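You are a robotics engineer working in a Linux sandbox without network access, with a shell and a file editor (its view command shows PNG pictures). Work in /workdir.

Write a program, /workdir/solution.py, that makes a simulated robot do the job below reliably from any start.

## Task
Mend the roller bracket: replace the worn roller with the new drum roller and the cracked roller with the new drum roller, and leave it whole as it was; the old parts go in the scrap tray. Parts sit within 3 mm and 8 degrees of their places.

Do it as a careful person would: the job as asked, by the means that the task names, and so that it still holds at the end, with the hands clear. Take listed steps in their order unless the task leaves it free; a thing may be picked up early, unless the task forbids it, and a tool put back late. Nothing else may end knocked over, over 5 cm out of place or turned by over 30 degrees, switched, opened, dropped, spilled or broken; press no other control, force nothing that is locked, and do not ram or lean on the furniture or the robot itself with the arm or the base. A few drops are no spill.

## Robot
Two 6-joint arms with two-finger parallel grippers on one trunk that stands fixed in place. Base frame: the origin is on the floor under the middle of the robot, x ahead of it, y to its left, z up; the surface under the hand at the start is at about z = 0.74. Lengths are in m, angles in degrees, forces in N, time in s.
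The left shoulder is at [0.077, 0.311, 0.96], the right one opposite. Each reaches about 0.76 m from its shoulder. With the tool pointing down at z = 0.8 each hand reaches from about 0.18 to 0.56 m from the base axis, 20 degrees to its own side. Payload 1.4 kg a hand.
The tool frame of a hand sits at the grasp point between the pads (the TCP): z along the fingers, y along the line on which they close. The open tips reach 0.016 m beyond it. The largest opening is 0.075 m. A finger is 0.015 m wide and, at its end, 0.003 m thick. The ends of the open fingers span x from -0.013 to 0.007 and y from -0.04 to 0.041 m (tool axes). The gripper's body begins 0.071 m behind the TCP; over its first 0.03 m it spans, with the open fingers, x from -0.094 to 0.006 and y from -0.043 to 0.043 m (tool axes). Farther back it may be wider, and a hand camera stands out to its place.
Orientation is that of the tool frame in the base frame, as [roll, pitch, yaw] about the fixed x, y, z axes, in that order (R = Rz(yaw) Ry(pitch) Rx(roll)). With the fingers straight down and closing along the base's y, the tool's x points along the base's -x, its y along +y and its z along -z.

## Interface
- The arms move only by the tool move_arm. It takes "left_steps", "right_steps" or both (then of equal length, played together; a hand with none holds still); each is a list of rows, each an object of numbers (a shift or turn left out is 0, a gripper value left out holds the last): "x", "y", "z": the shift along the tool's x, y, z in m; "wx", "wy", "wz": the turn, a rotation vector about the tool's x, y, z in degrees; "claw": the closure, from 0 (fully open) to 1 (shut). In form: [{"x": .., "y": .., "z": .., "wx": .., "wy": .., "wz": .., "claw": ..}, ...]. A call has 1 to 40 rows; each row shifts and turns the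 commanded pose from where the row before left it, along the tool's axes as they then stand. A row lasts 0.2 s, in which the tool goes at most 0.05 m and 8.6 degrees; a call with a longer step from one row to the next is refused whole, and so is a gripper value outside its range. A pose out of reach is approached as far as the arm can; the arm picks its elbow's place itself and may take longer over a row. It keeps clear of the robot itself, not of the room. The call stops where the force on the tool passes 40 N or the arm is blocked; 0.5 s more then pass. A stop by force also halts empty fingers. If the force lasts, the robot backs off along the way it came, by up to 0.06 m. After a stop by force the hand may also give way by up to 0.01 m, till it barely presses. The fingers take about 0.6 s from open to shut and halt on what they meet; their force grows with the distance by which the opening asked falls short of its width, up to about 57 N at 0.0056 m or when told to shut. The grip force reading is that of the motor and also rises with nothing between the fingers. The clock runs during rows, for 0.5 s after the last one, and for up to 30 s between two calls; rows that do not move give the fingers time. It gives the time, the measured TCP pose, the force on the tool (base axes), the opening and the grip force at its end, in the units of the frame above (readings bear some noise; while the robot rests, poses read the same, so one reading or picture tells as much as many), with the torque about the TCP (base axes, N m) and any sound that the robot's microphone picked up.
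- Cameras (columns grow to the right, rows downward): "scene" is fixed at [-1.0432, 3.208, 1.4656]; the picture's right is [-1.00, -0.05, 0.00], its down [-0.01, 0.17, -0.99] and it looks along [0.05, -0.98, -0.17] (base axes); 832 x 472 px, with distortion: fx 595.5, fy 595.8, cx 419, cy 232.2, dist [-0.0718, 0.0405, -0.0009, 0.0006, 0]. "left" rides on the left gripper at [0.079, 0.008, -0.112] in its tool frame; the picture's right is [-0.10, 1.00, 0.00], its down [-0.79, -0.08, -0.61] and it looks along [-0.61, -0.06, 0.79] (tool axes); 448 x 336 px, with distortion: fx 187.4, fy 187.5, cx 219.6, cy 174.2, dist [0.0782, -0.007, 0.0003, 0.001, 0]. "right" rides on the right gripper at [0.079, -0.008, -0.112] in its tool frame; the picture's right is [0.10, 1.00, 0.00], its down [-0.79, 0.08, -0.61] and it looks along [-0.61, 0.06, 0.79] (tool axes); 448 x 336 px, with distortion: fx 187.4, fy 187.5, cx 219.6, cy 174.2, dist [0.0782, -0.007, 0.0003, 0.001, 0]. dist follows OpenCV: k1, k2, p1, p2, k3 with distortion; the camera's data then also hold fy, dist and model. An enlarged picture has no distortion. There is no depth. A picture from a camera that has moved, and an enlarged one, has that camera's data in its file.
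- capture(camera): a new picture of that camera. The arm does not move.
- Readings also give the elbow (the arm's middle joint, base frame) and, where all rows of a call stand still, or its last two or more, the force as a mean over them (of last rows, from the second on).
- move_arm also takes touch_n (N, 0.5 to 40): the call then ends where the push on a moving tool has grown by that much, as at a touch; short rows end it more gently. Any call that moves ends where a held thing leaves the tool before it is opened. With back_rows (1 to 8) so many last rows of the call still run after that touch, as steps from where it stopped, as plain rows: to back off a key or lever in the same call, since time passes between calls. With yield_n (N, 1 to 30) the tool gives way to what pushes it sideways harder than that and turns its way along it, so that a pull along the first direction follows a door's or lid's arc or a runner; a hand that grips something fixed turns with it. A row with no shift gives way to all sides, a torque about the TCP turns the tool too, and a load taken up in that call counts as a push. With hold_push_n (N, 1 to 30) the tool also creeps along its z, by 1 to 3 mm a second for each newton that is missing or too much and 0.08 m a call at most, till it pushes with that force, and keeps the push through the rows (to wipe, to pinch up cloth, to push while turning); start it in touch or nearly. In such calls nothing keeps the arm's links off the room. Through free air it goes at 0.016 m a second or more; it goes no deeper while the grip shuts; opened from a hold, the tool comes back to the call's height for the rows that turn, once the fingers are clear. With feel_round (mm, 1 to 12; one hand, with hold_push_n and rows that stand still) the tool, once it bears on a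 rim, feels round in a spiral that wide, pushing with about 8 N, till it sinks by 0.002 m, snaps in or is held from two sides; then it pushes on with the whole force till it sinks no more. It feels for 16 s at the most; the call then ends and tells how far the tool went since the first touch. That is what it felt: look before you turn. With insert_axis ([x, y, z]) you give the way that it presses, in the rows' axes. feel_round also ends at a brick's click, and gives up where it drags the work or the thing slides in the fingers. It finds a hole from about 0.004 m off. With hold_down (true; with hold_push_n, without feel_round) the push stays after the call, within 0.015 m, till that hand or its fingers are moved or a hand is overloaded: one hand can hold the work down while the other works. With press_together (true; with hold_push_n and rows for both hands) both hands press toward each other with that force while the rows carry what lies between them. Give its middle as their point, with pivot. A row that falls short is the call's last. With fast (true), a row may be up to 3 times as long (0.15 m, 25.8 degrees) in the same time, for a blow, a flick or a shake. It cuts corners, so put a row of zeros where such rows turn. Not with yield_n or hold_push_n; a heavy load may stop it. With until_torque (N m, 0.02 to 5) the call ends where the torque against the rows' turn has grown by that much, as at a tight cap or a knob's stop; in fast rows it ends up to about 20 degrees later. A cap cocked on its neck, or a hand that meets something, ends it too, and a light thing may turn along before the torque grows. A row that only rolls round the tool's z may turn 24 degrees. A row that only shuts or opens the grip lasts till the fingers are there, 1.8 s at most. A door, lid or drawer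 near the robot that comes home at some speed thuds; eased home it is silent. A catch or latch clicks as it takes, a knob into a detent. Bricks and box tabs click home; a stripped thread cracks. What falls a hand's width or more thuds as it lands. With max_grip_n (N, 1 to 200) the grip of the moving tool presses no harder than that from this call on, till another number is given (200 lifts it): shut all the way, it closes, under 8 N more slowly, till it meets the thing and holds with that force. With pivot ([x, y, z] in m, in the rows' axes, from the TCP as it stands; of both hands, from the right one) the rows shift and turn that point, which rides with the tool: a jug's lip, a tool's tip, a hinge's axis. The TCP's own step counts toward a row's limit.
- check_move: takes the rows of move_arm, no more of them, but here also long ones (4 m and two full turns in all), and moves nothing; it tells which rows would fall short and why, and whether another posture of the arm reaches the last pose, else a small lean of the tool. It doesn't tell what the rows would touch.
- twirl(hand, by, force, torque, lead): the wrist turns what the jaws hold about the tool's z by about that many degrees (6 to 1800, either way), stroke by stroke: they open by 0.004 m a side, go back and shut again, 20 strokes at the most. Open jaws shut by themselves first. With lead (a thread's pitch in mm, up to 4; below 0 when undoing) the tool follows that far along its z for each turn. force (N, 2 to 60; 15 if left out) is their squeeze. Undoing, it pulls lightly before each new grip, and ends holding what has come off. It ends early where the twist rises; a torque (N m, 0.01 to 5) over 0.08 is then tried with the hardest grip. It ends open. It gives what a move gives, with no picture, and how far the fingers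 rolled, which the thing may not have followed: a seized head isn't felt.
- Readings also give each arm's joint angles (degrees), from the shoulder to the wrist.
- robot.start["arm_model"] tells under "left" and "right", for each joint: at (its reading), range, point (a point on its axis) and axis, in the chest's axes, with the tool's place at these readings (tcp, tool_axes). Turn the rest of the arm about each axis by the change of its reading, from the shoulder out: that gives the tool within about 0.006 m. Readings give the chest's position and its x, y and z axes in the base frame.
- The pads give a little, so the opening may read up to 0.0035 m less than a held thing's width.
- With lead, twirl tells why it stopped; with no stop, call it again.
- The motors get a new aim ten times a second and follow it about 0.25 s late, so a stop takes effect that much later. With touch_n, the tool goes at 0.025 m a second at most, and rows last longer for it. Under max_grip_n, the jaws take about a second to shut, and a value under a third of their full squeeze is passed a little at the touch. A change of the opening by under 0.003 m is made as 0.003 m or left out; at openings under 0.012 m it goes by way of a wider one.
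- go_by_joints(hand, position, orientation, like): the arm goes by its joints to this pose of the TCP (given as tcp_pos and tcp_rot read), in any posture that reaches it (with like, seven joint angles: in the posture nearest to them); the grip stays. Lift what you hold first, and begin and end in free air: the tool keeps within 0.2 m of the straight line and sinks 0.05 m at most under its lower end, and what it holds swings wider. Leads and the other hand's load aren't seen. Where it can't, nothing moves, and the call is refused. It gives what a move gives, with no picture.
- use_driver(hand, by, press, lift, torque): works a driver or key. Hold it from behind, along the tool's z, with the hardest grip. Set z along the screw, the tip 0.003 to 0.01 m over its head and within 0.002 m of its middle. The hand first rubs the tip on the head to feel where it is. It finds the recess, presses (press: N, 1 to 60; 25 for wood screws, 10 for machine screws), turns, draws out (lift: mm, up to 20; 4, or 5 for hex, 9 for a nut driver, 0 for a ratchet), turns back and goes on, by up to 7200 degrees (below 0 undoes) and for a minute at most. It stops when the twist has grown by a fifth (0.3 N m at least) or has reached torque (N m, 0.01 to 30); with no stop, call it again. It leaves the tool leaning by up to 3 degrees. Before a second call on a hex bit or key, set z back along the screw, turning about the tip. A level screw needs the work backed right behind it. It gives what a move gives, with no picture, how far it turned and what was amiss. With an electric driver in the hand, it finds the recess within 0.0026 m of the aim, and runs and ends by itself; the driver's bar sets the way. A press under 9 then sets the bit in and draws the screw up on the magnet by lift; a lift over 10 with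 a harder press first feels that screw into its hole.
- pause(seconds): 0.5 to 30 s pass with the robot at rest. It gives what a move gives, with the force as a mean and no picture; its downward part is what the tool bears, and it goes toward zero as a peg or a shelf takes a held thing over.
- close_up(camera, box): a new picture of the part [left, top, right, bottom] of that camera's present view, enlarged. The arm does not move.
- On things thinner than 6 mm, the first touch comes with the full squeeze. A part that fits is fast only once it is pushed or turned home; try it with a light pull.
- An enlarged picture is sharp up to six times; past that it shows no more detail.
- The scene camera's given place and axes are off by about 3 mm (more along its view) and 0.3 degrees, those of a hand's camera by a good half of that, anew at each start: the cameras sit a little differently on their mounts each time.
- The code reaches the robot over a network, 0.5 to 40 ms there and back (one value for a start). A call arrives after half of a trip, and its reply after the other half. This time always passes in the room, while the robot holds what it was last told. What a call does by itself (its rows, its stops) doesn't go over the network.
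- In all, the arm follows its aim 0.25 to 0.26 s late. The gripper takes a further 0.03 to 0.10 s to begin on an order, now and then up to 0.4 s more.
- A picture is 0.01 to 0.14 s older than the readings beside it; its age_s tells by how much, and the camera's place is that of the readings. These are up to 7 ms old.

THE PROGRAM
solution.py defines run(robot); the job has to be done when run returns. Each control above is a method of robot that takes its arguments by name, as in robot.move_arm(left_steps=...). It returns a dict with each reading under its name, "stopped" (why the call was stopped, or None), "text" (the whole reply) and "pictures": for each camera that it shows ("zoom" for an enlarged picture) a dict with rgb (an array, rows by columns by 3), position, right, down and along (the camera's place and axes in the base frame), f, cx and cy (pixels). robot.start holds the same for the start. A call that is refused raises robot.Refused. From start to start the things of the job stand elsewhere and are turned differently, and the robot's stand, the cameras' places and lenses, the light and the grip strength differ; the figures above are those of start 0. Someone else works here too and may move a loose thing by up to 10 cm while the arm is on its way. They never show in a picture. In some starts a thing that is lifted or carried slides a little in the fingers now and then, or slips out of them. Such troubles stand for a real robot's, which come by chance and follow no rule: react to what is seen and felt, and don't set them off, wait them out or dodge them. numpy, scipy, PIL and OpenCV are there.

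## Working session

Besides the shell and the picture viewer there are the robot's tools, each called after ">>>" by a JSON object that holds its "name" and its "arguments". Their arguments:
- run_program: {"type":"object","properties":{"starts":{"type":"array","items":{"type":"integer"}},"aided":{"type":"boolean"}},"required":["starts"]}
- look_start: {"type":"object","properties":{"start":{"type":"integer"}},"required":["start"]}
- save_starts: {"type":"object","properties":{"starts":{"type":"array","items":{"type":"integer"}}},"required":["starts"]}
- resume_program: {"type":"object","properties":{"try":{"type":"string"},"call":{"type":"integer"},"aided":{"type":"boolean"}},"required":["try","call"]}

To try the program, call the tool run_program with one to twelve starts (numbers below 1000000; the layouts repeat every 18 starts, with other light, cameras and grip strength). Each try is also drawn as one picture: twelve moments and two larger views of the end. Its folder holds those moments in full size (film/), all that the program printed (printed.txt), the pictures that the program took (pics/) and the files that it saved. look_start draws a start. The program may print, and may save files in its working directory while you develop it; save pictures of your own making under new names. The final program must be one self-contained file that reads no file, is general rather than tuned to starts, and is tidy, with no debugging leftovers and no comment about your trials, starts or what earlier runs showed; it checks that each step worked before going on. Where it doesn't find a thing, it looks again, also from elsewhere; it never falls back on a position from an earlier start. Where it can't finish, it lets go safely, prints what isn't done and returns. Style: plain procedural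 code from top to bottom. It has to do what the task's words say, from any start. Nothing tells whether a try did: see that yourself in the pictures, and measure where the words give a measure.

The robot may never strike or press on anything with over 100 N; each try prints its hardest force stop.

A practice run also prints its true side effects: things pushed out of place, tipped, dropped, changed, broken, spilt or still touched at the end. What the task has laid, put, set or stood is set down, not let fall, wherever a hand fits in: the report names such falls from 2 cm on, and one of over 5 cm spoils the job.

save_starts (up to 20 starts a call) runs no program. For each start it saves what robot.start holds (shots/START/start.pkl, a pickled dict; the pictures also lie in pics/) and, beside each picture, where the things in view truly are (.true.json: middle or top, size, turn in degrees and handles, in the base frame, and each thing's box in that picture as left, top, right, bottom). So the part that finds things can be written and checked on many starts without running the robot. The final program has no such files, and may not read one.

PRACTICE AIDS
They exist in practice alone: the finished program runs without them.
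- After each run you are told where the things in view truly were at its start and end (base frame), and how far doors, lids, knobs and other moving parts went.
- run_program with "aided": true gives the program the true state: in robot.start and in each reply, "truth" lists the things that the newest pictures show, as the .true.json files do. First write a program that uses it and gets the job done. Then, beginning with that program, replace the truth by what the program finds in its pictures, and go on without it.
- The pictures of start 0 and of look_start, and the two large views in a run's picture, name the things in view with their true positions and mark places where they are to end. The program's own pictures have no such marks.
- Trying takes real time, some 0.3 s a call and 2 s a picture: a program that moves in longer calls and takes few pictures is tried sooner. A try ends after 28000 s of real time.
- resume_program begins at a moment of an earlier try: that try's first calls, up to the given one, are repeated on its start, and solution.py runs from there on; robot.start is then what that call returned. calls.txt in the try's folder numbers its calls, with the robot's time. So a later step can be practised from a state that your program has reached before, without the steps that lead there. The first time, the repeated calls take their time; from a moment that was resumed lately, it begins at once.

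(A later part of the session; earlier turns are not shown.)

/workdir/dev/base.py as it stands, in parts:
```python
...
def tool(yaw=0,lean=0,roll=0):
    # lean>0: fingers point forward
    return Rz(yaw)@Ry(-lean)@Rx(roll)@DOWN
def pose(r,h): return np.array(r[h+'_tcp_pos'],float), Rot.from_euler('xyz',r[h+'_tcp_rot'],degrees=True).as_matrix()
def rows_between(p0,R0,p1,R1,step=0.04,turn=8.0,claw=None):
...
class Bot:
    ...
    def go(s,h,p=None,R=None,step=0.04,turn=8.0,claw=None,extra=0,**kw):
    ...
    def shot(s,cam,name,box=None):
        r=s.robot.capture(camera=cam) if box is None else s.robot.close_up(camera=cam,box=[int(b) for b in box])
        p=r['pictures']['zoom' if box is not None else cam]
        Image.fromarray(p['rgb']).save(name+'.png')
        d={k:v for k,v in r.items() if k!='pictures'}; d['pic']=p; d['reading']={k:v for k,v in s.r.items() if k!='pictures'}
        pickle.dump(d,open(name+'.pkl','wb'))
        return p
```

>>> {"name": "run_program", "arguments": {"starts": [0], "aided": true}}

```text
start 0: the program ran to its end; ended at 7 s after 16 calls; force stops 0; side effects: none; picture: runs/002_start0/film.png
truly, at the start (base frame, m): roller bracket middle [0.467, 0.048, 0.777], turned -107.0 degrees; drum roller middle [0.448, 0.305, 0.761], turned -90.0 degrees; brass spacer middle [0.518, 0.163, 0.798], turned -107.0 degrees; idler pulley middle [0.453, 0.052, 0.778], turned -107.0 degrees; brass spacer middle [0.453, 0.052, 0.798], turned -107.0 degrees; drum roller middle [0.542, 0.305, 0.761], turned -90.0 degrees; brass spacer middle [0.445, -0.076, 0.798], turned -107.0 degrees; roller clip middle [0.521, 0.162, 0.807], turned -107.0 degrees; roller clip middle [0.456, 0.051, 0.807], turned -107.0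 degrees; roller clip middle [0.448, -0.077, 0.807], turned -107.0 degrees; worn roller middle [0.518, 0.163, 0.778], turned -107.0 degrees; cracked roller middle [0.445, -0.076, 0.778], turned -107.0 degrees; scrap top [0.5, -0.235, 0.744], turned -89.0 degrees; scrap tray middle [0.5, -0.235, 0.755], turned -89.0 degrees; spares tray middle [0.495, 0.305, 0.746], turned -90.0 degrees; folded blue t-shirt middle [0.384, 0.479, 0.613], turned -89.0 degrees
truly, at the end (base frame, m): roller bracket middle [0.467, 0.048, 0.777], turned -107.0 degrees; thrust washer middle [0.518, 0.163, 0.759], turned -107.0 degrees; drum roller middle [0.448, 0.305, 0.761], turned -90.0 degrees; brass spacer middle [0.518, 0.163, 0.798], turned -107.0 degrees; thrust washer middle [0.453, 0.052, 0.759], turned -107.0 degrees; idler pulley middle [0.453, 0.052, 0.778], turned -107.0 degrees; brass spacer middle [0.453, 0.052, 0.798], turned -107.0 degrees; thrust washer middle [0.445, -0.076, 0.759], turned -107.0 degrees; drum roller middle [0.542, 0.305, 0.761], turned -90.0 degrees; brass spacer middle [0.445, -0.076, 0.798], turned -107.0 degrees; roller clip middle [0.521, 0.162, 0.807], turned -107.0 degrees; roller clip middle [0.456, 0.051, 0.807], turned -107.0 degrees; roller clip middle [0.448, -0.077, 0.807], turned -107.0 degrees; worn roller middle [0.518, 0.163, 0.778], turned -107.0 degrees; cracked roller middle [0.445, -0.076, 0.778], turned -107.0 degrees; scrap top [0.5, -0.235, 0.744], turned -89.0 degrees
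md [ 0.45 -0.03  1.  ] err mm [-9.1 -2.5  4.7] rot [0.8 2.7 0.6] F [-1.5, -0.9, 0.2] w 0.075 0.1 None []
time: 1.7
left_tcp_pos: [0.2628, 0.4649, 0.9643]
left_tcp_rot: [179.7, -0.9, -179.2]
left_wrist_force: [-0.3, -0.7, 0.1]
left_moment: [-0.03, 0.03, 0.02]
left_gripper_width: 0.075
left_gripper_force: 0.1
left_joint angles: [-33.5, 6.1, 0.0, 101.8, 72.6, 90.7, -32.6]
left_elbow: [0.1, 0.3269, 1.222]
right_tcp_pos: [0.4409, -0.0325, 1.0047]
right_tcp_rot: [178.9, 42.3, 179.8]
right_wrist_force: [-1.5, -0.9, 0.2]
right_moment: [0.02, 0.14, 0.0]
right_gripper_width: 0.075
right_gripper_force: 0.1
right_joint angles: [41.3, 19.2, 0.0, 82.7, 43.2, 115.5, 32.9]
right_elbow: [0.1399, -0.2301, 1.209]
right joints allow a turn about the tool's z of: [80.0, -150.0]
chest position: [0.0, 0.0, 0.9601]
chest axes: [[1.0, 0.0, 0.0], [0.0, 1.0, 0.0], [0.0, 0.0, 1.0]]
{'position': array([ 0.3105, -0.0399,  1.0338]), 'right': array([-0.0695,  0.9963, -0.0508]), 'down': array([0.1458, 0.0606, 0.9875]), 'along': array([ 0.9868,  0.0612, -0.1495]), 'f': 374.9, 'cx': 232.8, 'cy': 330.1, 'age_s': 0.03, 'rgb': (333, 448, 3)}
{'position': array([ 0.3114, -0.0393,  1.0339]), 'right': array([-0.0665,  0.9965, -0.0506]), 'down': array([0.1396, 0.0596, 0.9884]), 'along': array([ 0.988 ,  0.0586, -0.1431]), 'f': 856.6, 'cx': 400.8, 'cy': 594.7, 'age_s': 0.04, 'rgb': (333, 448, 3)}
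{'position': array([ 0.312 , -0.0393,  1.0337]), 'right': array([-0.0646,  0.9966, -0.0509]), 'down': array([0.1366, 0.0594, 0.9889]), 'along': array([ 0.9885,  0.057 , -0.1399]), 'f': 863.0, 'cx': -1.5, 'cy': 597.1, 'age_s': 0.037, 'rgb': (333, 448, 3)}
{'position': array([ 0.3121, -0.0392,  1.0336]), 'right': array([-0.064 ,  0.9966, -0.0512]), 'down': array([0.1357, 0.0595, 0.989 ]), 'along': array([ 0.9887,  0.0564, -0.1389]), 'f': 841.4, 'cx': 398.7, 'cy': 329.1, 'age_s': 0.024, 'rgb': (333, 448, 3)}
{'position': array([ 0.3122, -0.0392,  1.0336]), 'right': array([-0.0637,  0.9966, -0.0513]), 'down': array([0.1353, 0.0596, 0.989 ]), 'along': array([ 0.9887,  0.0561, -0.1386]), 'f': 841.4, 'cx': 2.5, 'cy': 329.1, 'age_s': 0.02, 'rgb': (333, 448, 3)}
right cmd [ 0.45  -0.076  0.9  ] err mm [ 7.  -1.3  1.6] rot [-0.6 -2.2 -0.8] F [-9.6, -4.4, -2.7] w 0.075 0.0 None []
right cmd [ 0.44  -0.076  0.84 ] err mm [ -9.4 -10.2  -7.7] rot [-2.8  3.  -0.3] F [7.3, 4.1, -0.9] w 0.075 0.1 None []
right cmd [ 0.35  -0.076  0.82 ] err mm [-14.3  -7.  -14.6] rot [-2.7  5.5  2.2] F [3.5, 2.6, -1.5] w 0.075 0.1 None []
```

```bash
cd /workdir; ls runs/002_start0 runs/002_start0/*/; cat runs/002_start0/calls.txt; cat > dev/mont.py <<'E'
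import sys
from PIL import Image, ImageDraw
# mont.py out cols scale files...
out,cols,sc=sys.argv[1],int(sys.argv[2]),float(sys.argv[3]); fs=sys.argv[4:]
ims=[Image.open(f).convert('RGB') for f in fs]
ims=[i.resize((int(i.width*sc),int(i.height*sc)),Image.LANCZOS) for i in ims]
w=max(i.width for i in ims);h=max(i.height for i in ims)
W=Image.new('RGB',(w*cols,h*((len(ims)+cols-1)//cols)))
for k,i in enumerate(ims):
    ImageDraw.Draw(i).text((3,3),'/'.join(fs[k].split('/')[-2:]),fill=(255,255,0))
    W.paste(i,(w*(k%cols),h*(k//cols)))
W.save(out)
E
cd runs/002_start0; python3 ../../dev/mont.py /tmp/a.png 3 1.3 sheet.png sheetz0.png sheetz1.png sheetz2.png sheetz3.png sheetz4.png;  python3 ../../dev/mont.py /tmp/b.png 3 1.3 a.png b.png c.png az.png bz.png cz.png
```

```text
runs/002_start0:
a.pkl
a.png
az.pkl
az.png
b.pkl
b.png
bz.pkl
bz.png
c.pkl
c.png
calls.txt
cz.pkl
cz.png
film
film.png
pics
printed.txt
sheet.pkl
sheet.png
sheetz0.pkl
sheetz0.png
sheetz1.pkl
sheetz1.png
sheetz2.pkl
sheetz2.png
sheetz3.pkl
sheetz3.png
sheetz4.pkl
sheetz4.png
solution.py

runs/002_start0/film/:
00_0s.png
01_0s.png
02_0s.png
03_6s.png
04_6s.png
05_6s.png
06_6s.png
07_6s.png
08_6s.png
09_7s.png
10_7s.png
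11_7s.png

runs/002_start0/pics/:
000_left.json
000_left.png
000_right.json
000_right.png
000_scene.json
000_scene.png
002_right.json
002_right.png
003_zoom.json
003_zoom.png
004_zoom.json
004_zoom.png
005_zoom.json
005_zoom.png
006_zoom.json
006_zoom.png
007_zoom.json
007_zoom.png
009_right.json
009_right.png
010_zoom.json
010_zoom.png
013_right.json
013_right.png
014_zoom.json
014_zoom.png
016_right.json
016_right.png
017_zoom.json
017_zoom.png
1 1.7 s move_arm
2 1.8 s capture
3 1.9 s close_up
4 2.0 s close_up
5 2.1 s close_up
6 2.3 s close_up
7 2.4 s close_up
8 4.3 s move_arm
9 4.3 s capture
10 4.5 s close_up
11 5.5 s move_arm
12 5.5 s capture
13 5.7 s close_up
14 7.3 s move_arm
15 7.3 s capture
16 7.5 s close_up
```

View /tmp/a.png

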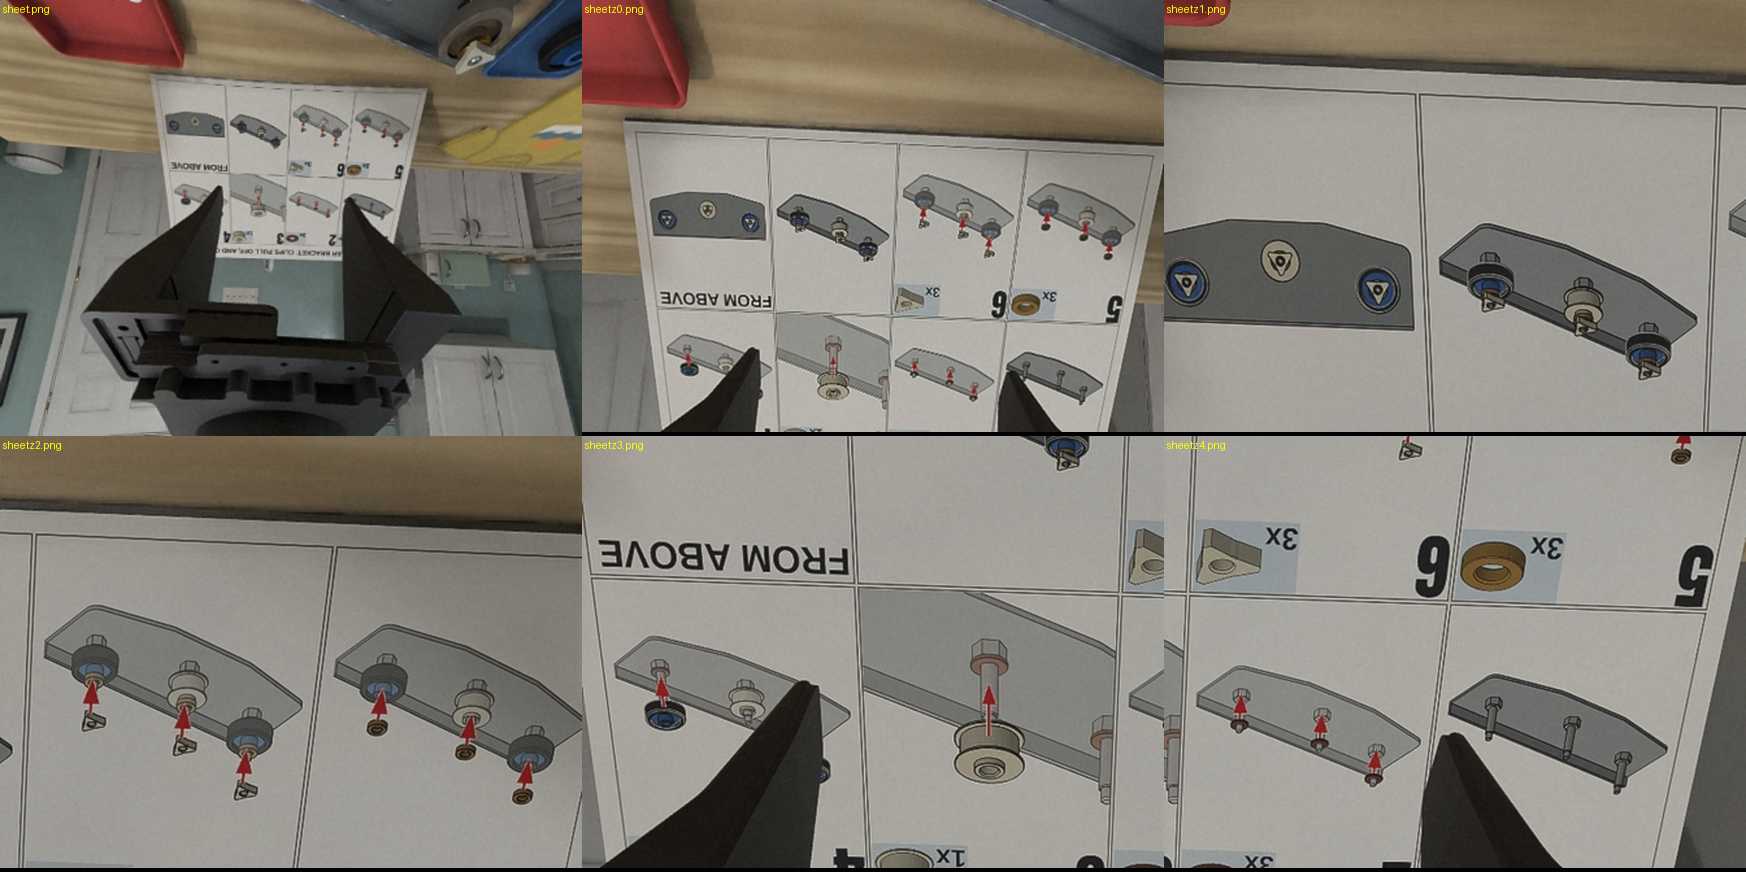

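View /tmp/b.png

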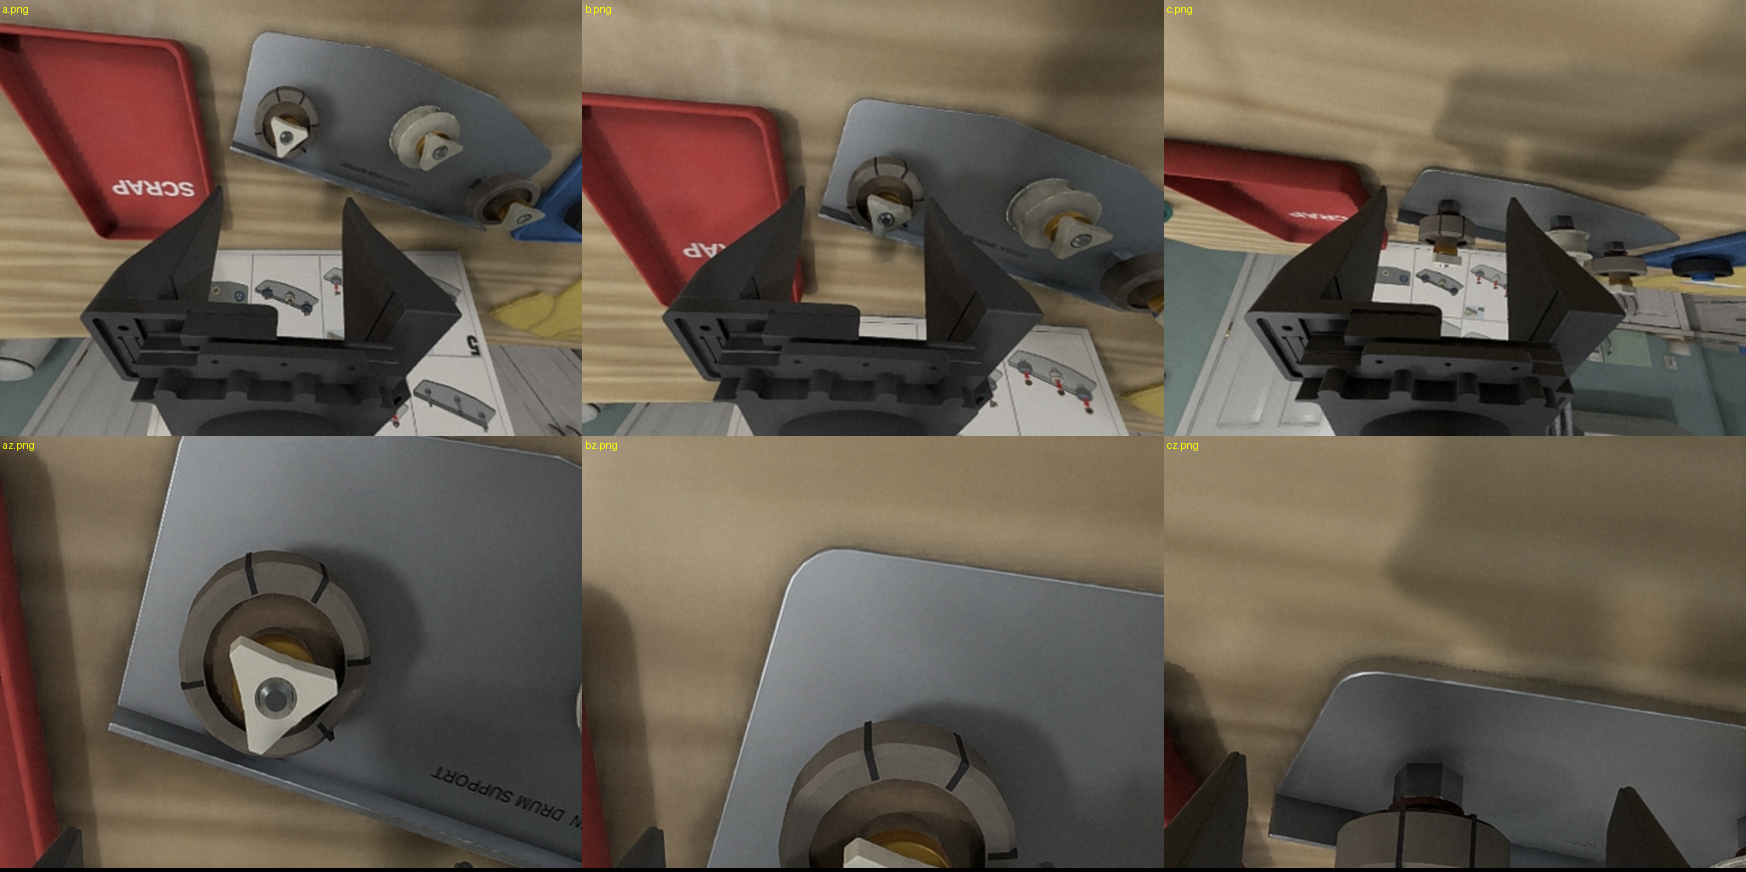

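```bash
cd /workdir; cat > dev/e1.py <<'E'
def proj(p,X):
    d=np.array(X)-p['position']; z=d@p['along']
    return p['cx']+p['f']*(d@p['right'])/z, p['cy']+p['f']*(d@p['down'])/z
def zoom(b,cam,name,X,half=40):
    p=b.shot(cam,name)
    u,v=proj(p,X)
    u=np.clip(u,half,448-half); v=np.clip(v,half*.75,336-half*.75)
    b.shot(cam,name+'z',[u-half,v-half*.75,u+half,v+half*.75])
def run(robot):
    b=Bot(robot)
    print(robot.start['truth'])
    b.go('right',[0.50,-0.0,1.13],tool(0,70),extra=5)
    b.shot('right','sheet')
    b.shot('right','sheetz',[100,40,340,220])
    b.go('right',[0.36,-0.076,0.95],tool(0,45),extra=5)
    b.go('right',[0.38,-0.076,0.86],tool(0,55),extra=5)
    zoom(b,'right','a',[0.445,-0.076,0.785])
    b.go('right',[0.40,-0.076,0.85],tool(0,30),extra=5)
    zoom(b,'right','b',[0.445,-0.076,0.785])
    b.go('right',[0.46,-0.076,0.88],tool(0,-15),extra=5)
    zoom(b,'right','c',[0.445,-0.076,0.80])
    b.go('right',[0.3,-0.25,0.97],tool(0,0),extra=5)
    b.go('left',[0.46,0.305,0.86],tool(0,0),extra=5)
    zoom(b,'left','d',[0.448,0.305,0.77],45)
    b.go('left',[0.40,0.305,0.84],tool(0,35),extra=5)
    zoom(b,'left','e',[0.448,0.305,0.765],45)
    b.go('left',[0.46,0.163,0.90],tool(0,30),extra=5)
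    b.go('left',[0.46,0.163,0.86],tool(0,40),extra=5)
    zoom(b,'left','f',[0.518,0.163,0.785],45)
    print(b.r['truth'])
E
cat dev/base.py dev/e1.py > solution.py
```

```text
(no output)
```

>>> {"name": "run_program", "arguments": {"starts": [0], "aided": true}}

```text
start 0: the program ran to its end; ended at 27 s after 24 calls; force stops 0; side effects: none; picture: runs/003_start0/film.png
truly, at the start (base frame, m): roller bracket middle [0.467, 0.048, 0.777], turned -107.0 degrees; drum roller middle [0.448, 0.305, 0.761], turned -90.0 degrees; brass spacer middle [0.518, 0.163, 0.798], turned -107.0 degrees; idler pulley middle [0.453, 0.052, 0.778], turned -107.0 degrees; brass spacer middle [0.453, 0.052, 0.798], turned -107.0 degrees; drum roller middle [0.542, 0.305, 0.761], turned -90.0 degrees; brass spacer middle [0.445, -0.076, 0.798], turned -107.0 degrees; roller clip middle [0.521, 0.162, 0.807], turned -107.0 degrees; roller clip middle [0.456, 0.051, 0.807], turned -107.0 degrees; roller clip middle [0.448, -0.077, 0.807], turned -107.0 degrees; worn roller middle [0.518, 0.163, 0.778], turned -107.0 degrees; cracked roller middle [0.445, -0.076, 0.778], turned -107.0 degrees; scrap top [0.5, -0.235, 0.744], turned -89.0 degrees; scrap tray middle [0.5, -0.235, 0.755], turned -89.0 degrees; spares tray middle [0.495, 0.305, 0.746], turned -90.0 degrees; folded blue t-shirt middle [0.384, 0.479, 0.613], turned -89.0 degrees
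truly, at the end (base frame, m): roller bracket middle [0.467, 0.048, 0.777], turned -107.0 degrees; drum roller middle [0.448, 0.305, 0.761], turned -90.0 degrees; brass spacer middle [0.518, 0.163, 0.798], turned -107.0 degrees; idler pulley middle [0.453, 0.052, 0.778], turned -107.0 degrees; brass spacer middle [0.453, 0.052, 0.798], turned -107.0 degrees; drum roller middle [0.542, 0.305, 0.761], turned -90.0 degrees; brass spacer middle [0.445, -0.076, 0.798], turned -107.0 degrees; roller clip middle [0.521, 0.162, 0.807], turned -107.0 degrees; roller clip middle [0.456, 0.051, 0.807], turned -107.0 degrees; roller clip middle [0.448, -0.077, 0.807], turned -107.0 degrees; worn roller middle [0.518, 0.163, 0.778], turned -107.0 degrees; cracked roller middle [0.445, -0.076, 0.778], turned -107.0 degrees; scrap top [0.5, -0.235, 0.744], turned -89.0 degrees; spares tray middle [0.495, 0.305, 0.746], turned -90.0 degrees; toiletry tray middle [0.405, 0.235, 0.583], turned -90.0 degrees; tray divider middle [0.355, 0.291, 0.597], turned 0.0 degrees
[]
left cmd [0.46  0.163 0.9  ] err mm [ 0.4 -1.8  6. ] rot [-0.7 -1.3 -0.9] F [-5.1, 2.6, -1.4] w 0.075 0.0 None []
left cmd [0.46  0.163 0.86 ] err mm [-0.4  2.2 -2.3] rot [-0.4  1.2  0.1] F [4.4, -0.8, 0.0] w 0.075 0.0 None []
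[{'name': 'roller bracket', 'centre': [0.467, 0.048, 0.777], 'size': [0.34, 0.125, 0.074], 'yaw': -107.0, 'tilt': 0, 'foot_top_z': [0.74, 0.814]}, {'name': 'thrust washer', 'centre': [0.518, 0.163, 0.759], 'size': [0.026, 0.025, 0.003], 'yaw': -107.0, 'tilt': 0, 'foot_top_z': [0.758, 0.761]}, {'name': 'drum roller', 'centre': [0.448, 0.305, 0.761], 'size': [0.058, 0.058, 0.034], 'yaw': -90.0, 'tilt': 0, 'foot_top_z': [0.744, 0.778]}, {'name': 'brass spacer', 'centre': [0.518, 0.163, 0.798], 'size': [0.025, 0.024, 0.007], 'yaw': -107.0, 'tilt': 0, 'foot_top_z': [0.795, 0.802]}, {'name': 'thrust washer', 'centre': [0.453, 0.052, 0.759], 'size': [0.026, 0.025, 0.003], 'yaw': -107.0, 'tilt': 0, 'foot_top_z': [0.758, 0.761]}, {'name': 'idler pulley', 'centre': [0.453, 0.052, 0.778], 'size': [0.05, 0.048, 0.034], 'yaw': -107.0, 'tilt': 0, 'foot_top_z': [0.761, 0.795]}, {'name': 'brass spacer', 'centre': [0.453, 0.052, 0.798], 'size': [0.025, 0.024, 0.007], 'yaw': -107.0, 'tilt': 0, 'foot_top_z': [0.795, 0.802]}, {'name': 'drum roller', 'centre': [0.542, 0.305, 0.761], 'size': [0.058, 0.058, 0.034], 'yaw': -90.0, 'tilt': 0, 'foot_top_z': [0.744, 0.778]}, {'name': 'brass spacer', 'centre': [0.445, -0.076, 0.798], 'size': [0.025, 0.024, 0.007], 'yaw': -107.0, 'tilt': 0, 'foot_top_z': [0.795, 0.802]}, {'name': 'roller clip', 'centre': [0.521, 0.162, 0.807], 'size': [0.031, 0.027, 0.009], 'yaw': -107.0, 'tilt': 0, 'foot_top_z': [0.803, 0.812]}, {'name': 'roller clip', 'centre': [0.456, 0.051, 0.807], 'size': [0.031, 0.027, 0.009], 'yaw': -107.0, 'tilt': 0, 'foot_top_z': [0.803, 0.812]}, {'name': 'roller clip', 'centre': [0.448, -0.077, 0.807], 'size': [0.031, 0.027, 0.009], 'yaw': -107.0, 'tilt': 0, 'foot_top_z': [0.803, 0.812]}, {'name': 'worn roller', 'centre': [0.518, 0.163, 0.778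], 'size': [0.058, 0.058, 0.034], 'yaw': -107.0, 'tilt': 0, 'foot_top_z': [0.761, 0.795]}, {'name': 'cracked roller', 'centre': [0.445, -0.076, 0.778], 'size': [0.058, 0.058, 0.034], 'yaw': -107.0, 'tilt': 0, 'foot_top_z': [0.761, 0.795]}, {'name': 'scrap', 'top': [0.5, -0.235, 0.744], 'size': [0.142, 0.202], 'yaw': -89.0}, {'name': 'spares tray', 'centre': [0.495, 0.305, 0.746], 'size': [0.12, 0.21, 0.012], 'yaw': -90.0, 'tilt': 0, 'foot_top_z': [0.74, 0.752]}]
```

```bash
cd /workdir/runs/003_start0; grep -v name printed.txt; python3 -c "
from PIL import Image
import glob
for f in 'sheet sheetz az bz cz dz ez fz a b c d e f'.split(): Image.open(f+'.png').rotate(180).save('/tmp/r_'+f+'.png')
"; cd /tmp; python3 /workdir/dev/mont.py /tmp/a.png 3 1.3 r_sheetz.png r_az.png r_bz.png r_cz.png r_dz.png r_ez.png r_fz.png r_e.png r_f.png
```

```text
right cmd [ 0.5  -0.    1.13] err mm [-2.6 -6.1 14.5] rot [ 1.7 -0.2  0.4] F [1.1, 0.5, 3.0] w 0.075 0.0 None []
right cmd [ 0.36  -0.076  0.95 ] err mm [ 7.6 -4.4 -1.3] rot [-1.3 -0.3 -0.3] F [4.8, 3.5, 0.7] w 0.075 0.0 None []
right cmd [ 0.38  -0.076  0.86 ] err mm [-0.2  0.5  4.4] rot [ 1.2  0.6 -0.3] F [0.6, -0.2, 2.3] w 0.075 0.0 None []
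right cmd [ 0.4   -0.076  0.85 ] err mm [ 0.4 -2.9  4. ] rot [-0.5 -1.7  0.3] F [-5.1, -3.0, -0.6] w 0.075 0.1 None []
right cmd [ 0.46  -0.076  0.88 ] err mm [-5.  -0.2 -3.3] rot [ -0.3 -12.5  -0.7] F [-12.3, -5.8, -2.2] w 0.075 0.1 None []
right cmd [ 0.3  -0.25  0.97] err mm [-26.5   3.1 -32.6] rot [ 1.  -8.7 -0.4] F [3.2, 1.3, 2.7] w 0.075 0.0 None []
left cmd [0.46  0.305 0.86 ] err mm [-0.1 -1.   0.5] rot [ 0.2 -0.4 -0.8] F [-8.3, 0.1, 0.3] w 0.075 0.2 None []
left cmd [0.4   0.305 0.84 ] err mm [-0.5 -0.5 -5.6] rot [ 0.8  1.6 -0.2] F [5.4, 0.1, -1.3] w 0.075 0.0 None []
left cmd [0.46  0.163 0.9  ] err mm [ 0.4 -1.8  6. ] rot [-0.7 -1.3 -0.9] F [-5.1, 2.6, -1.4] w 0.075 0.0 None []
left cmd [0.46  0.163 0.86 ] err mm [-0.4  2.2 -2.3] rot [-0.4  1.2  0.1] F [4.4, -0.8, 0.0] w 0.075 0.0 None []
```

View /tmp/a.png

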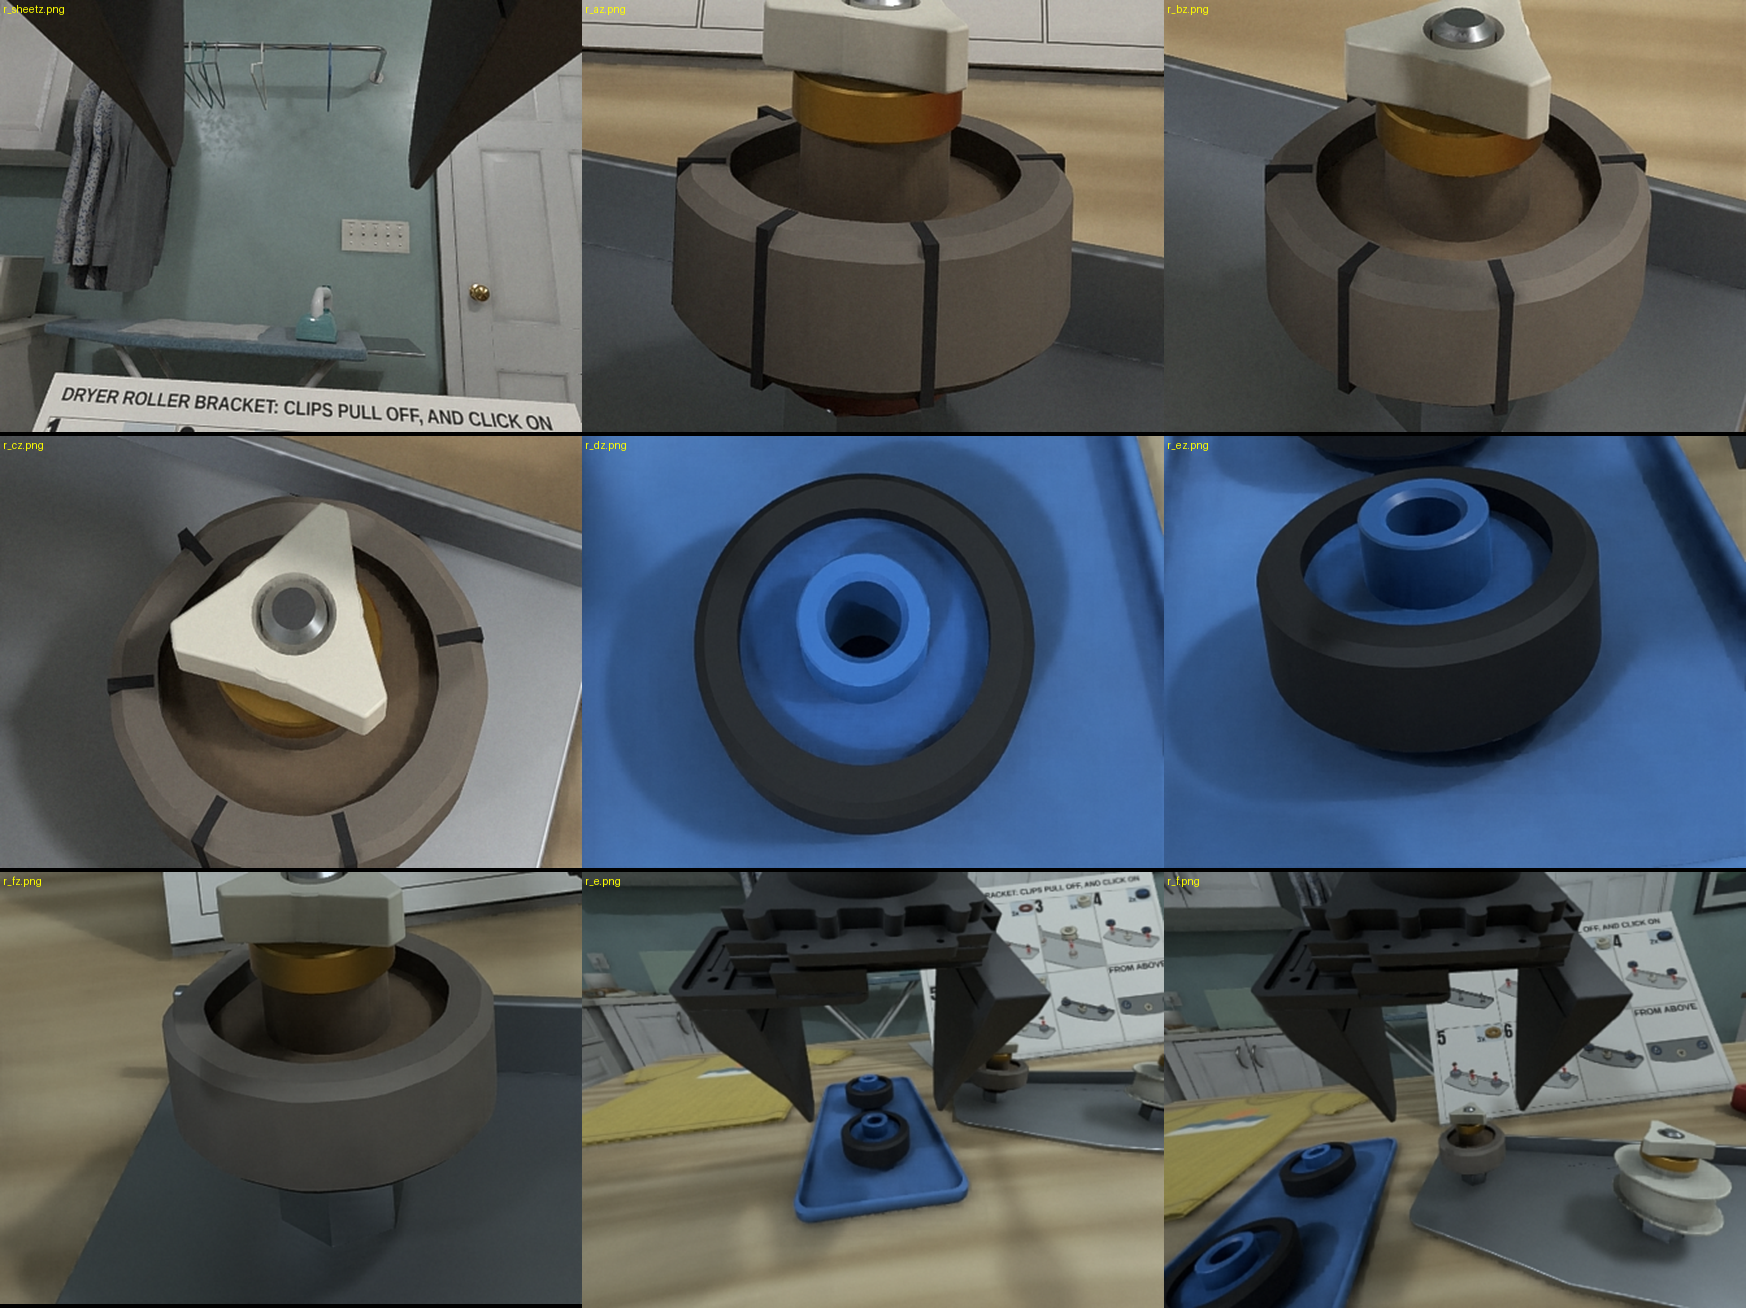

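```bash
cd /workdir; pip list 2>/dev/null | head -40; which gcc g++ clang; free -g; cat > dev/e1.py <<'E'
def run(robot):
    b=Bot(robot)
    h='left'
    b.go(h,[0.45,0.2,0.88],tool(0,20))
    def show(tag,r):
        q,Q=pose(r,h); p,R=b.cmd[h]
        print(tag,'t',r['time'],'pos',(q*1000).round(1),'err',((q-p)*1000).round(1),'rot',Rot.from_matrix(Q@R.T).as_rotvec(degrees=True).round(1),'F',r[h+'_wrist_force'],r[h+'_joint angles'],r['stopped'])
    for i in range(4): show('pause',robot.pause(seconds=0.5))
    for i in range(3): show('zero',robot.move_arm(left_steps=[{'x':0.0}]))
    def step(d,extra=0):
        p,R=b.cmd[h]; d=np.array(d)/1000.
        r=robot.move_arm(left_steps=rows_between(p,R,p+d,R)+[{'x':0.0}]*extra); b.cmd[h]=(p+d,R); show(str(d*1000),r)
    for ax in range(3):
        e=np.eye(3)[ax]
        for i in range(6): step(e)
        for i in range(6): step(-e)
    for ax in range(3):
        e=np.eye(3)[ax]
        for s in (5,-5,-5,5,20,-20): step(e*s,2)
    print(robot.move_arm(left_steps=[{'claw':0.5}])['text'])
    for c in (0.55,0.6,0.8,0.9,1.0,0.6,0.3,0):
        r=robot.move_arm(left_steps=[{'claw':c}]); print(c,r['left_gripper_width'],r['left_gripper_force'],r['time'])
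    print(robot.check_move(left_steps=[{'z':0.02},{'x':-0.3}])['text'])
    print(robot.check_move(left_steps=[{'z':0.02}]).keys())
    print([a for a in dir(robot) if not a.startswith('_')])
E
cat dev/base.py dev/e1.py > solution.py
```

```text
               total        used        free      shared  buff/cache   available
Mem:               3           0           3           0           0           3
Swap:              0           0           0which: no gcc in (/usr/local/sbin:/usr/local/bin:/usr/sbin:/usr/bin:/sbin:/bin)
which: no g++ in (/usr/local/sbin:/usr/local/bin:/usr/sbin:/usr/bin:/sbin:/bin)
which: no clang in (/usr/local/sbin:/usr/local/bin:/usr/sbin:/usr/bin:/sbin:/bin)
```

>>> {"name": "run_program", "arguments": {"starts": [0]}}

```text
start 0: the program ran to its end; ended at 64 s after 73 calls; force stops 0; side effects: none; picture: runs/004_start0/film.png
truly, at the start (base frame, m): roller bracket middle [0.467, 0.048, 0.777], turned -107.0 degrees; drum roller middle [0.448, 0.305, 0.761], turned -90.0 degrees; brass spacer middle [0.518, 0.163, 0.798], turned -107.0 degrees; idler pulley middle [0.453, 0.052, 0.778], turned -107.0 degrees; brass spacer middle [0.453, 0.052, 0.798], turned -107.0 degrees; drum roller middle [0.542, 0.305, 0.761], turned -90.0 degrees; brass spacer middle [0.445, -0.076, 0.798], turned -107.0 degrees; roller clip middle [0.521, 0.162, 0.807], turned -107.0 degrees; roller clip middle [0.456, 0.051, 0.807], turned -107.0 degrees; roller clip middle [0.448, -0.077, 0.807], turned -107.0 degrees; worn roller middle [0.518, 0.163, 0.778], turned -107.0 degrees; cracked roller middle [0.445, -0.076, 0.778], turned -107.0 degrees; scrap top [0.5, -0.235, 0.744], turned -89.0 degrees; scrap tray middle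 [0.5, -0.235, 0.755], turned -89.0 degrees; spares tray middle [0.495, 0.305, 0.746], turned -90.0 degrees; folded blue t-shirt middle [0.384, 0.479, 0.613], turned -89.0 degrees
truly, at the end (base frame, m): roller bracket middle [0.467, 0.048, 0.777], turned -107.0 degrees; drum roller middle [0.448, 0.305, 0.761], turned -90.0 degrees; brass spacer middle [0.518, 0.163, 0.798], turned -107.0 degrees; idler pulley middle [0.453, 0.052, 0.778], turned -107.0 degrees; brass spacer middle [0.453, 0.052, 0.798], turned -107.0 degrees; drum roller middle [0.542, 0.305, 0.761], turned -90.0 degrees; brass spacer middle [0.445, -0.076, 0.798], turned -107.0 degrees; roller clip middle [0.521, 0.162, 0.807], turned -107.0 degrees; roller clip middle [0.456, 0.051, 0.807], turned -107.0 degrees; roller clip middle [0.448, -0.077, 0.807], turned -107.0 degrees; worn roller middle [0.518, 0.163, 0.778], turned -107.0 degrees; cracked roller middle [0.445, -0.076, 0.778], turned -107.0 degrees; scrap top [0.5, -0.235, 0.744], turned -89.0 degrees; spares tray middle [0.495, 0.305, 0.746], turned -90.0 degrees; toiletry tray middle [0.405, 0.235, 0.583], turned -90.0 degrees; tray divider middle [0.355, 0.291, 0.597], turned 0.0 degrees
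, 94.3, 14.1] None
[ 0. 20.  0.] t 47.8 pos [449.2 219.7 871.7] err [-0.8 -0.3 -8.3] rot [0.2 1.9 0.9] F [7.0, -2.2, 0.3] [12.1, 24.2, 0.0, 99.6, 38.5, 94.2, 12.3] None
[ -0. -20.  -0.] t 48.9 pos [445.1 201.2 871.5] err [-4.9  1.2 -8.5] rot [ 0.   1.9 -0.5] F [0.1, 1.5, -1.0] [14.7, 24.3, 0.0, 99.6, 38.5, 94.3, 13.5] None
[0. 0. 5.] t 50.0 pos [445.1 201.4 871.8] err [ -4.9   1.4 -13.2] rot [ 0.   1.9 -0.5] F [-1.5, 0.4, -2.4] [14.7, 24.3, 0.0, 99.5, 38.5, 94.3, 13.5] None
[-0. -0. -5.] t 51.2 pos [445.2 201.4 871.6] err [-4.8  1.4 -8.4] rot [ 0.   1.9 -0.5] F [1.5, 0.2, -1.6] [14.7, 24.3, 0.0, 99.6, 38.5, 94.3, 13.5] None
[-0. -0. -5.] t 52.3 pos [446.4 201.  871.3] err [-3.6  1.  -3.7] rot [-0.1  1.6 -0.5] F [4.2, -0.3, 1.6] [14.7, 24.3, 0.0, 99.6, 38.1, 94.3, 13.5] None
[0. 0. 5.] t 53.5 pos [446.6 200.8 871.5] err [-3.4  0.8 -8.5] rot [-0.1  1.5 -0.5] F [3.0, -0.2, -0.8] [14.7, 24.3, 0.0, 99.6, 38.1, 94.3, 13.6] None
[ 0.  0. 20.] t 54.6 pos [444.4 201.5 885.2] err [ -5.6   1.5 -14.8] rot [-0.1  1.8 -0.5] F [0.1, 0.8, -4.2] [14.7, 23.1, 0.0, 98.1, 41.1, 94.3, 13.6] None
[ -0.  -0. -20.] t 55.7 pos [448.6 200.4 882.4] err [-1.4  0.4  2.4] rot [-0.4  0.6 -0.5] F [4.0, -0.6, 1.1] [14.7, 23.2, 0.0, 98.7, 39.2, 94.3, 13.6] None
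time: 56.6
left_tcp_pos: [0.4486, 0.2001, 0.8823]
left_tcp_rot: [-179.6, 19.4, 179.6]
left_wrist_force: [3.2, 0.2, 1.0]
left_mean force: [3.05, 0.04, 1.33]
left_moment: [0.0, 0.09, -0.07]
left_gripper_width: 0.0379
left_gripper_force: 0.0
left_joint angles: [14.7, 23.2, 0.0, 98.7, 39.1, 94.4, 13.6]
left_elbow: [0.1801, 0.268, 1.2029]
right_tcp_pos: [0.298, -0.1452, 1.0148]
right_tcp_rot: [178.8, -0.1, -179.1]
right_wrist_force: [0.7, -0.2, -0.2]
right_mean force: [-0.03, 0.06, -0.07]
right_moment: [-0.03, -0.01, 0.01]
right_gripper_width: 0.075
right_gripper_force: 0.0
right_joint angles: [28.2, 11.0, 0.0, 84.6, 84.0, 88.8, 27.3]
right_elbow: [0.1219, -0.2672, 1.2191]
left joints allow a turn about the tool's z of: [140.0, -100.0]
chest position: [0.0, 0.0, 0.9601]
chest axes: [[1.0, 0.0, 0.0], [0.0, 1.0, 0.0], [0.0, 0.0, 1.0]]
0.55 0.034 0.1 57.4
0.6 0.03 0.1 58.6
0.8 0.015 0.0 59.5
0.9 0.0079 0.1 60.3
1.0 0.0 44.0 61.2
0.6 0.03 0.0 62.1
0.3 0.052 0.0 63.1
0 0.075 0.1 64.0
left hand would fall short: row 2 (row 2: the arm can't take that pose from this posture; short by 0.158 m and 0.0 degrees; no clear posture reaches the last pose from here)
dict_keys(['stopped', 'text', 'every row is in reach', 'pictures'])
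['Refused', 'start']
```

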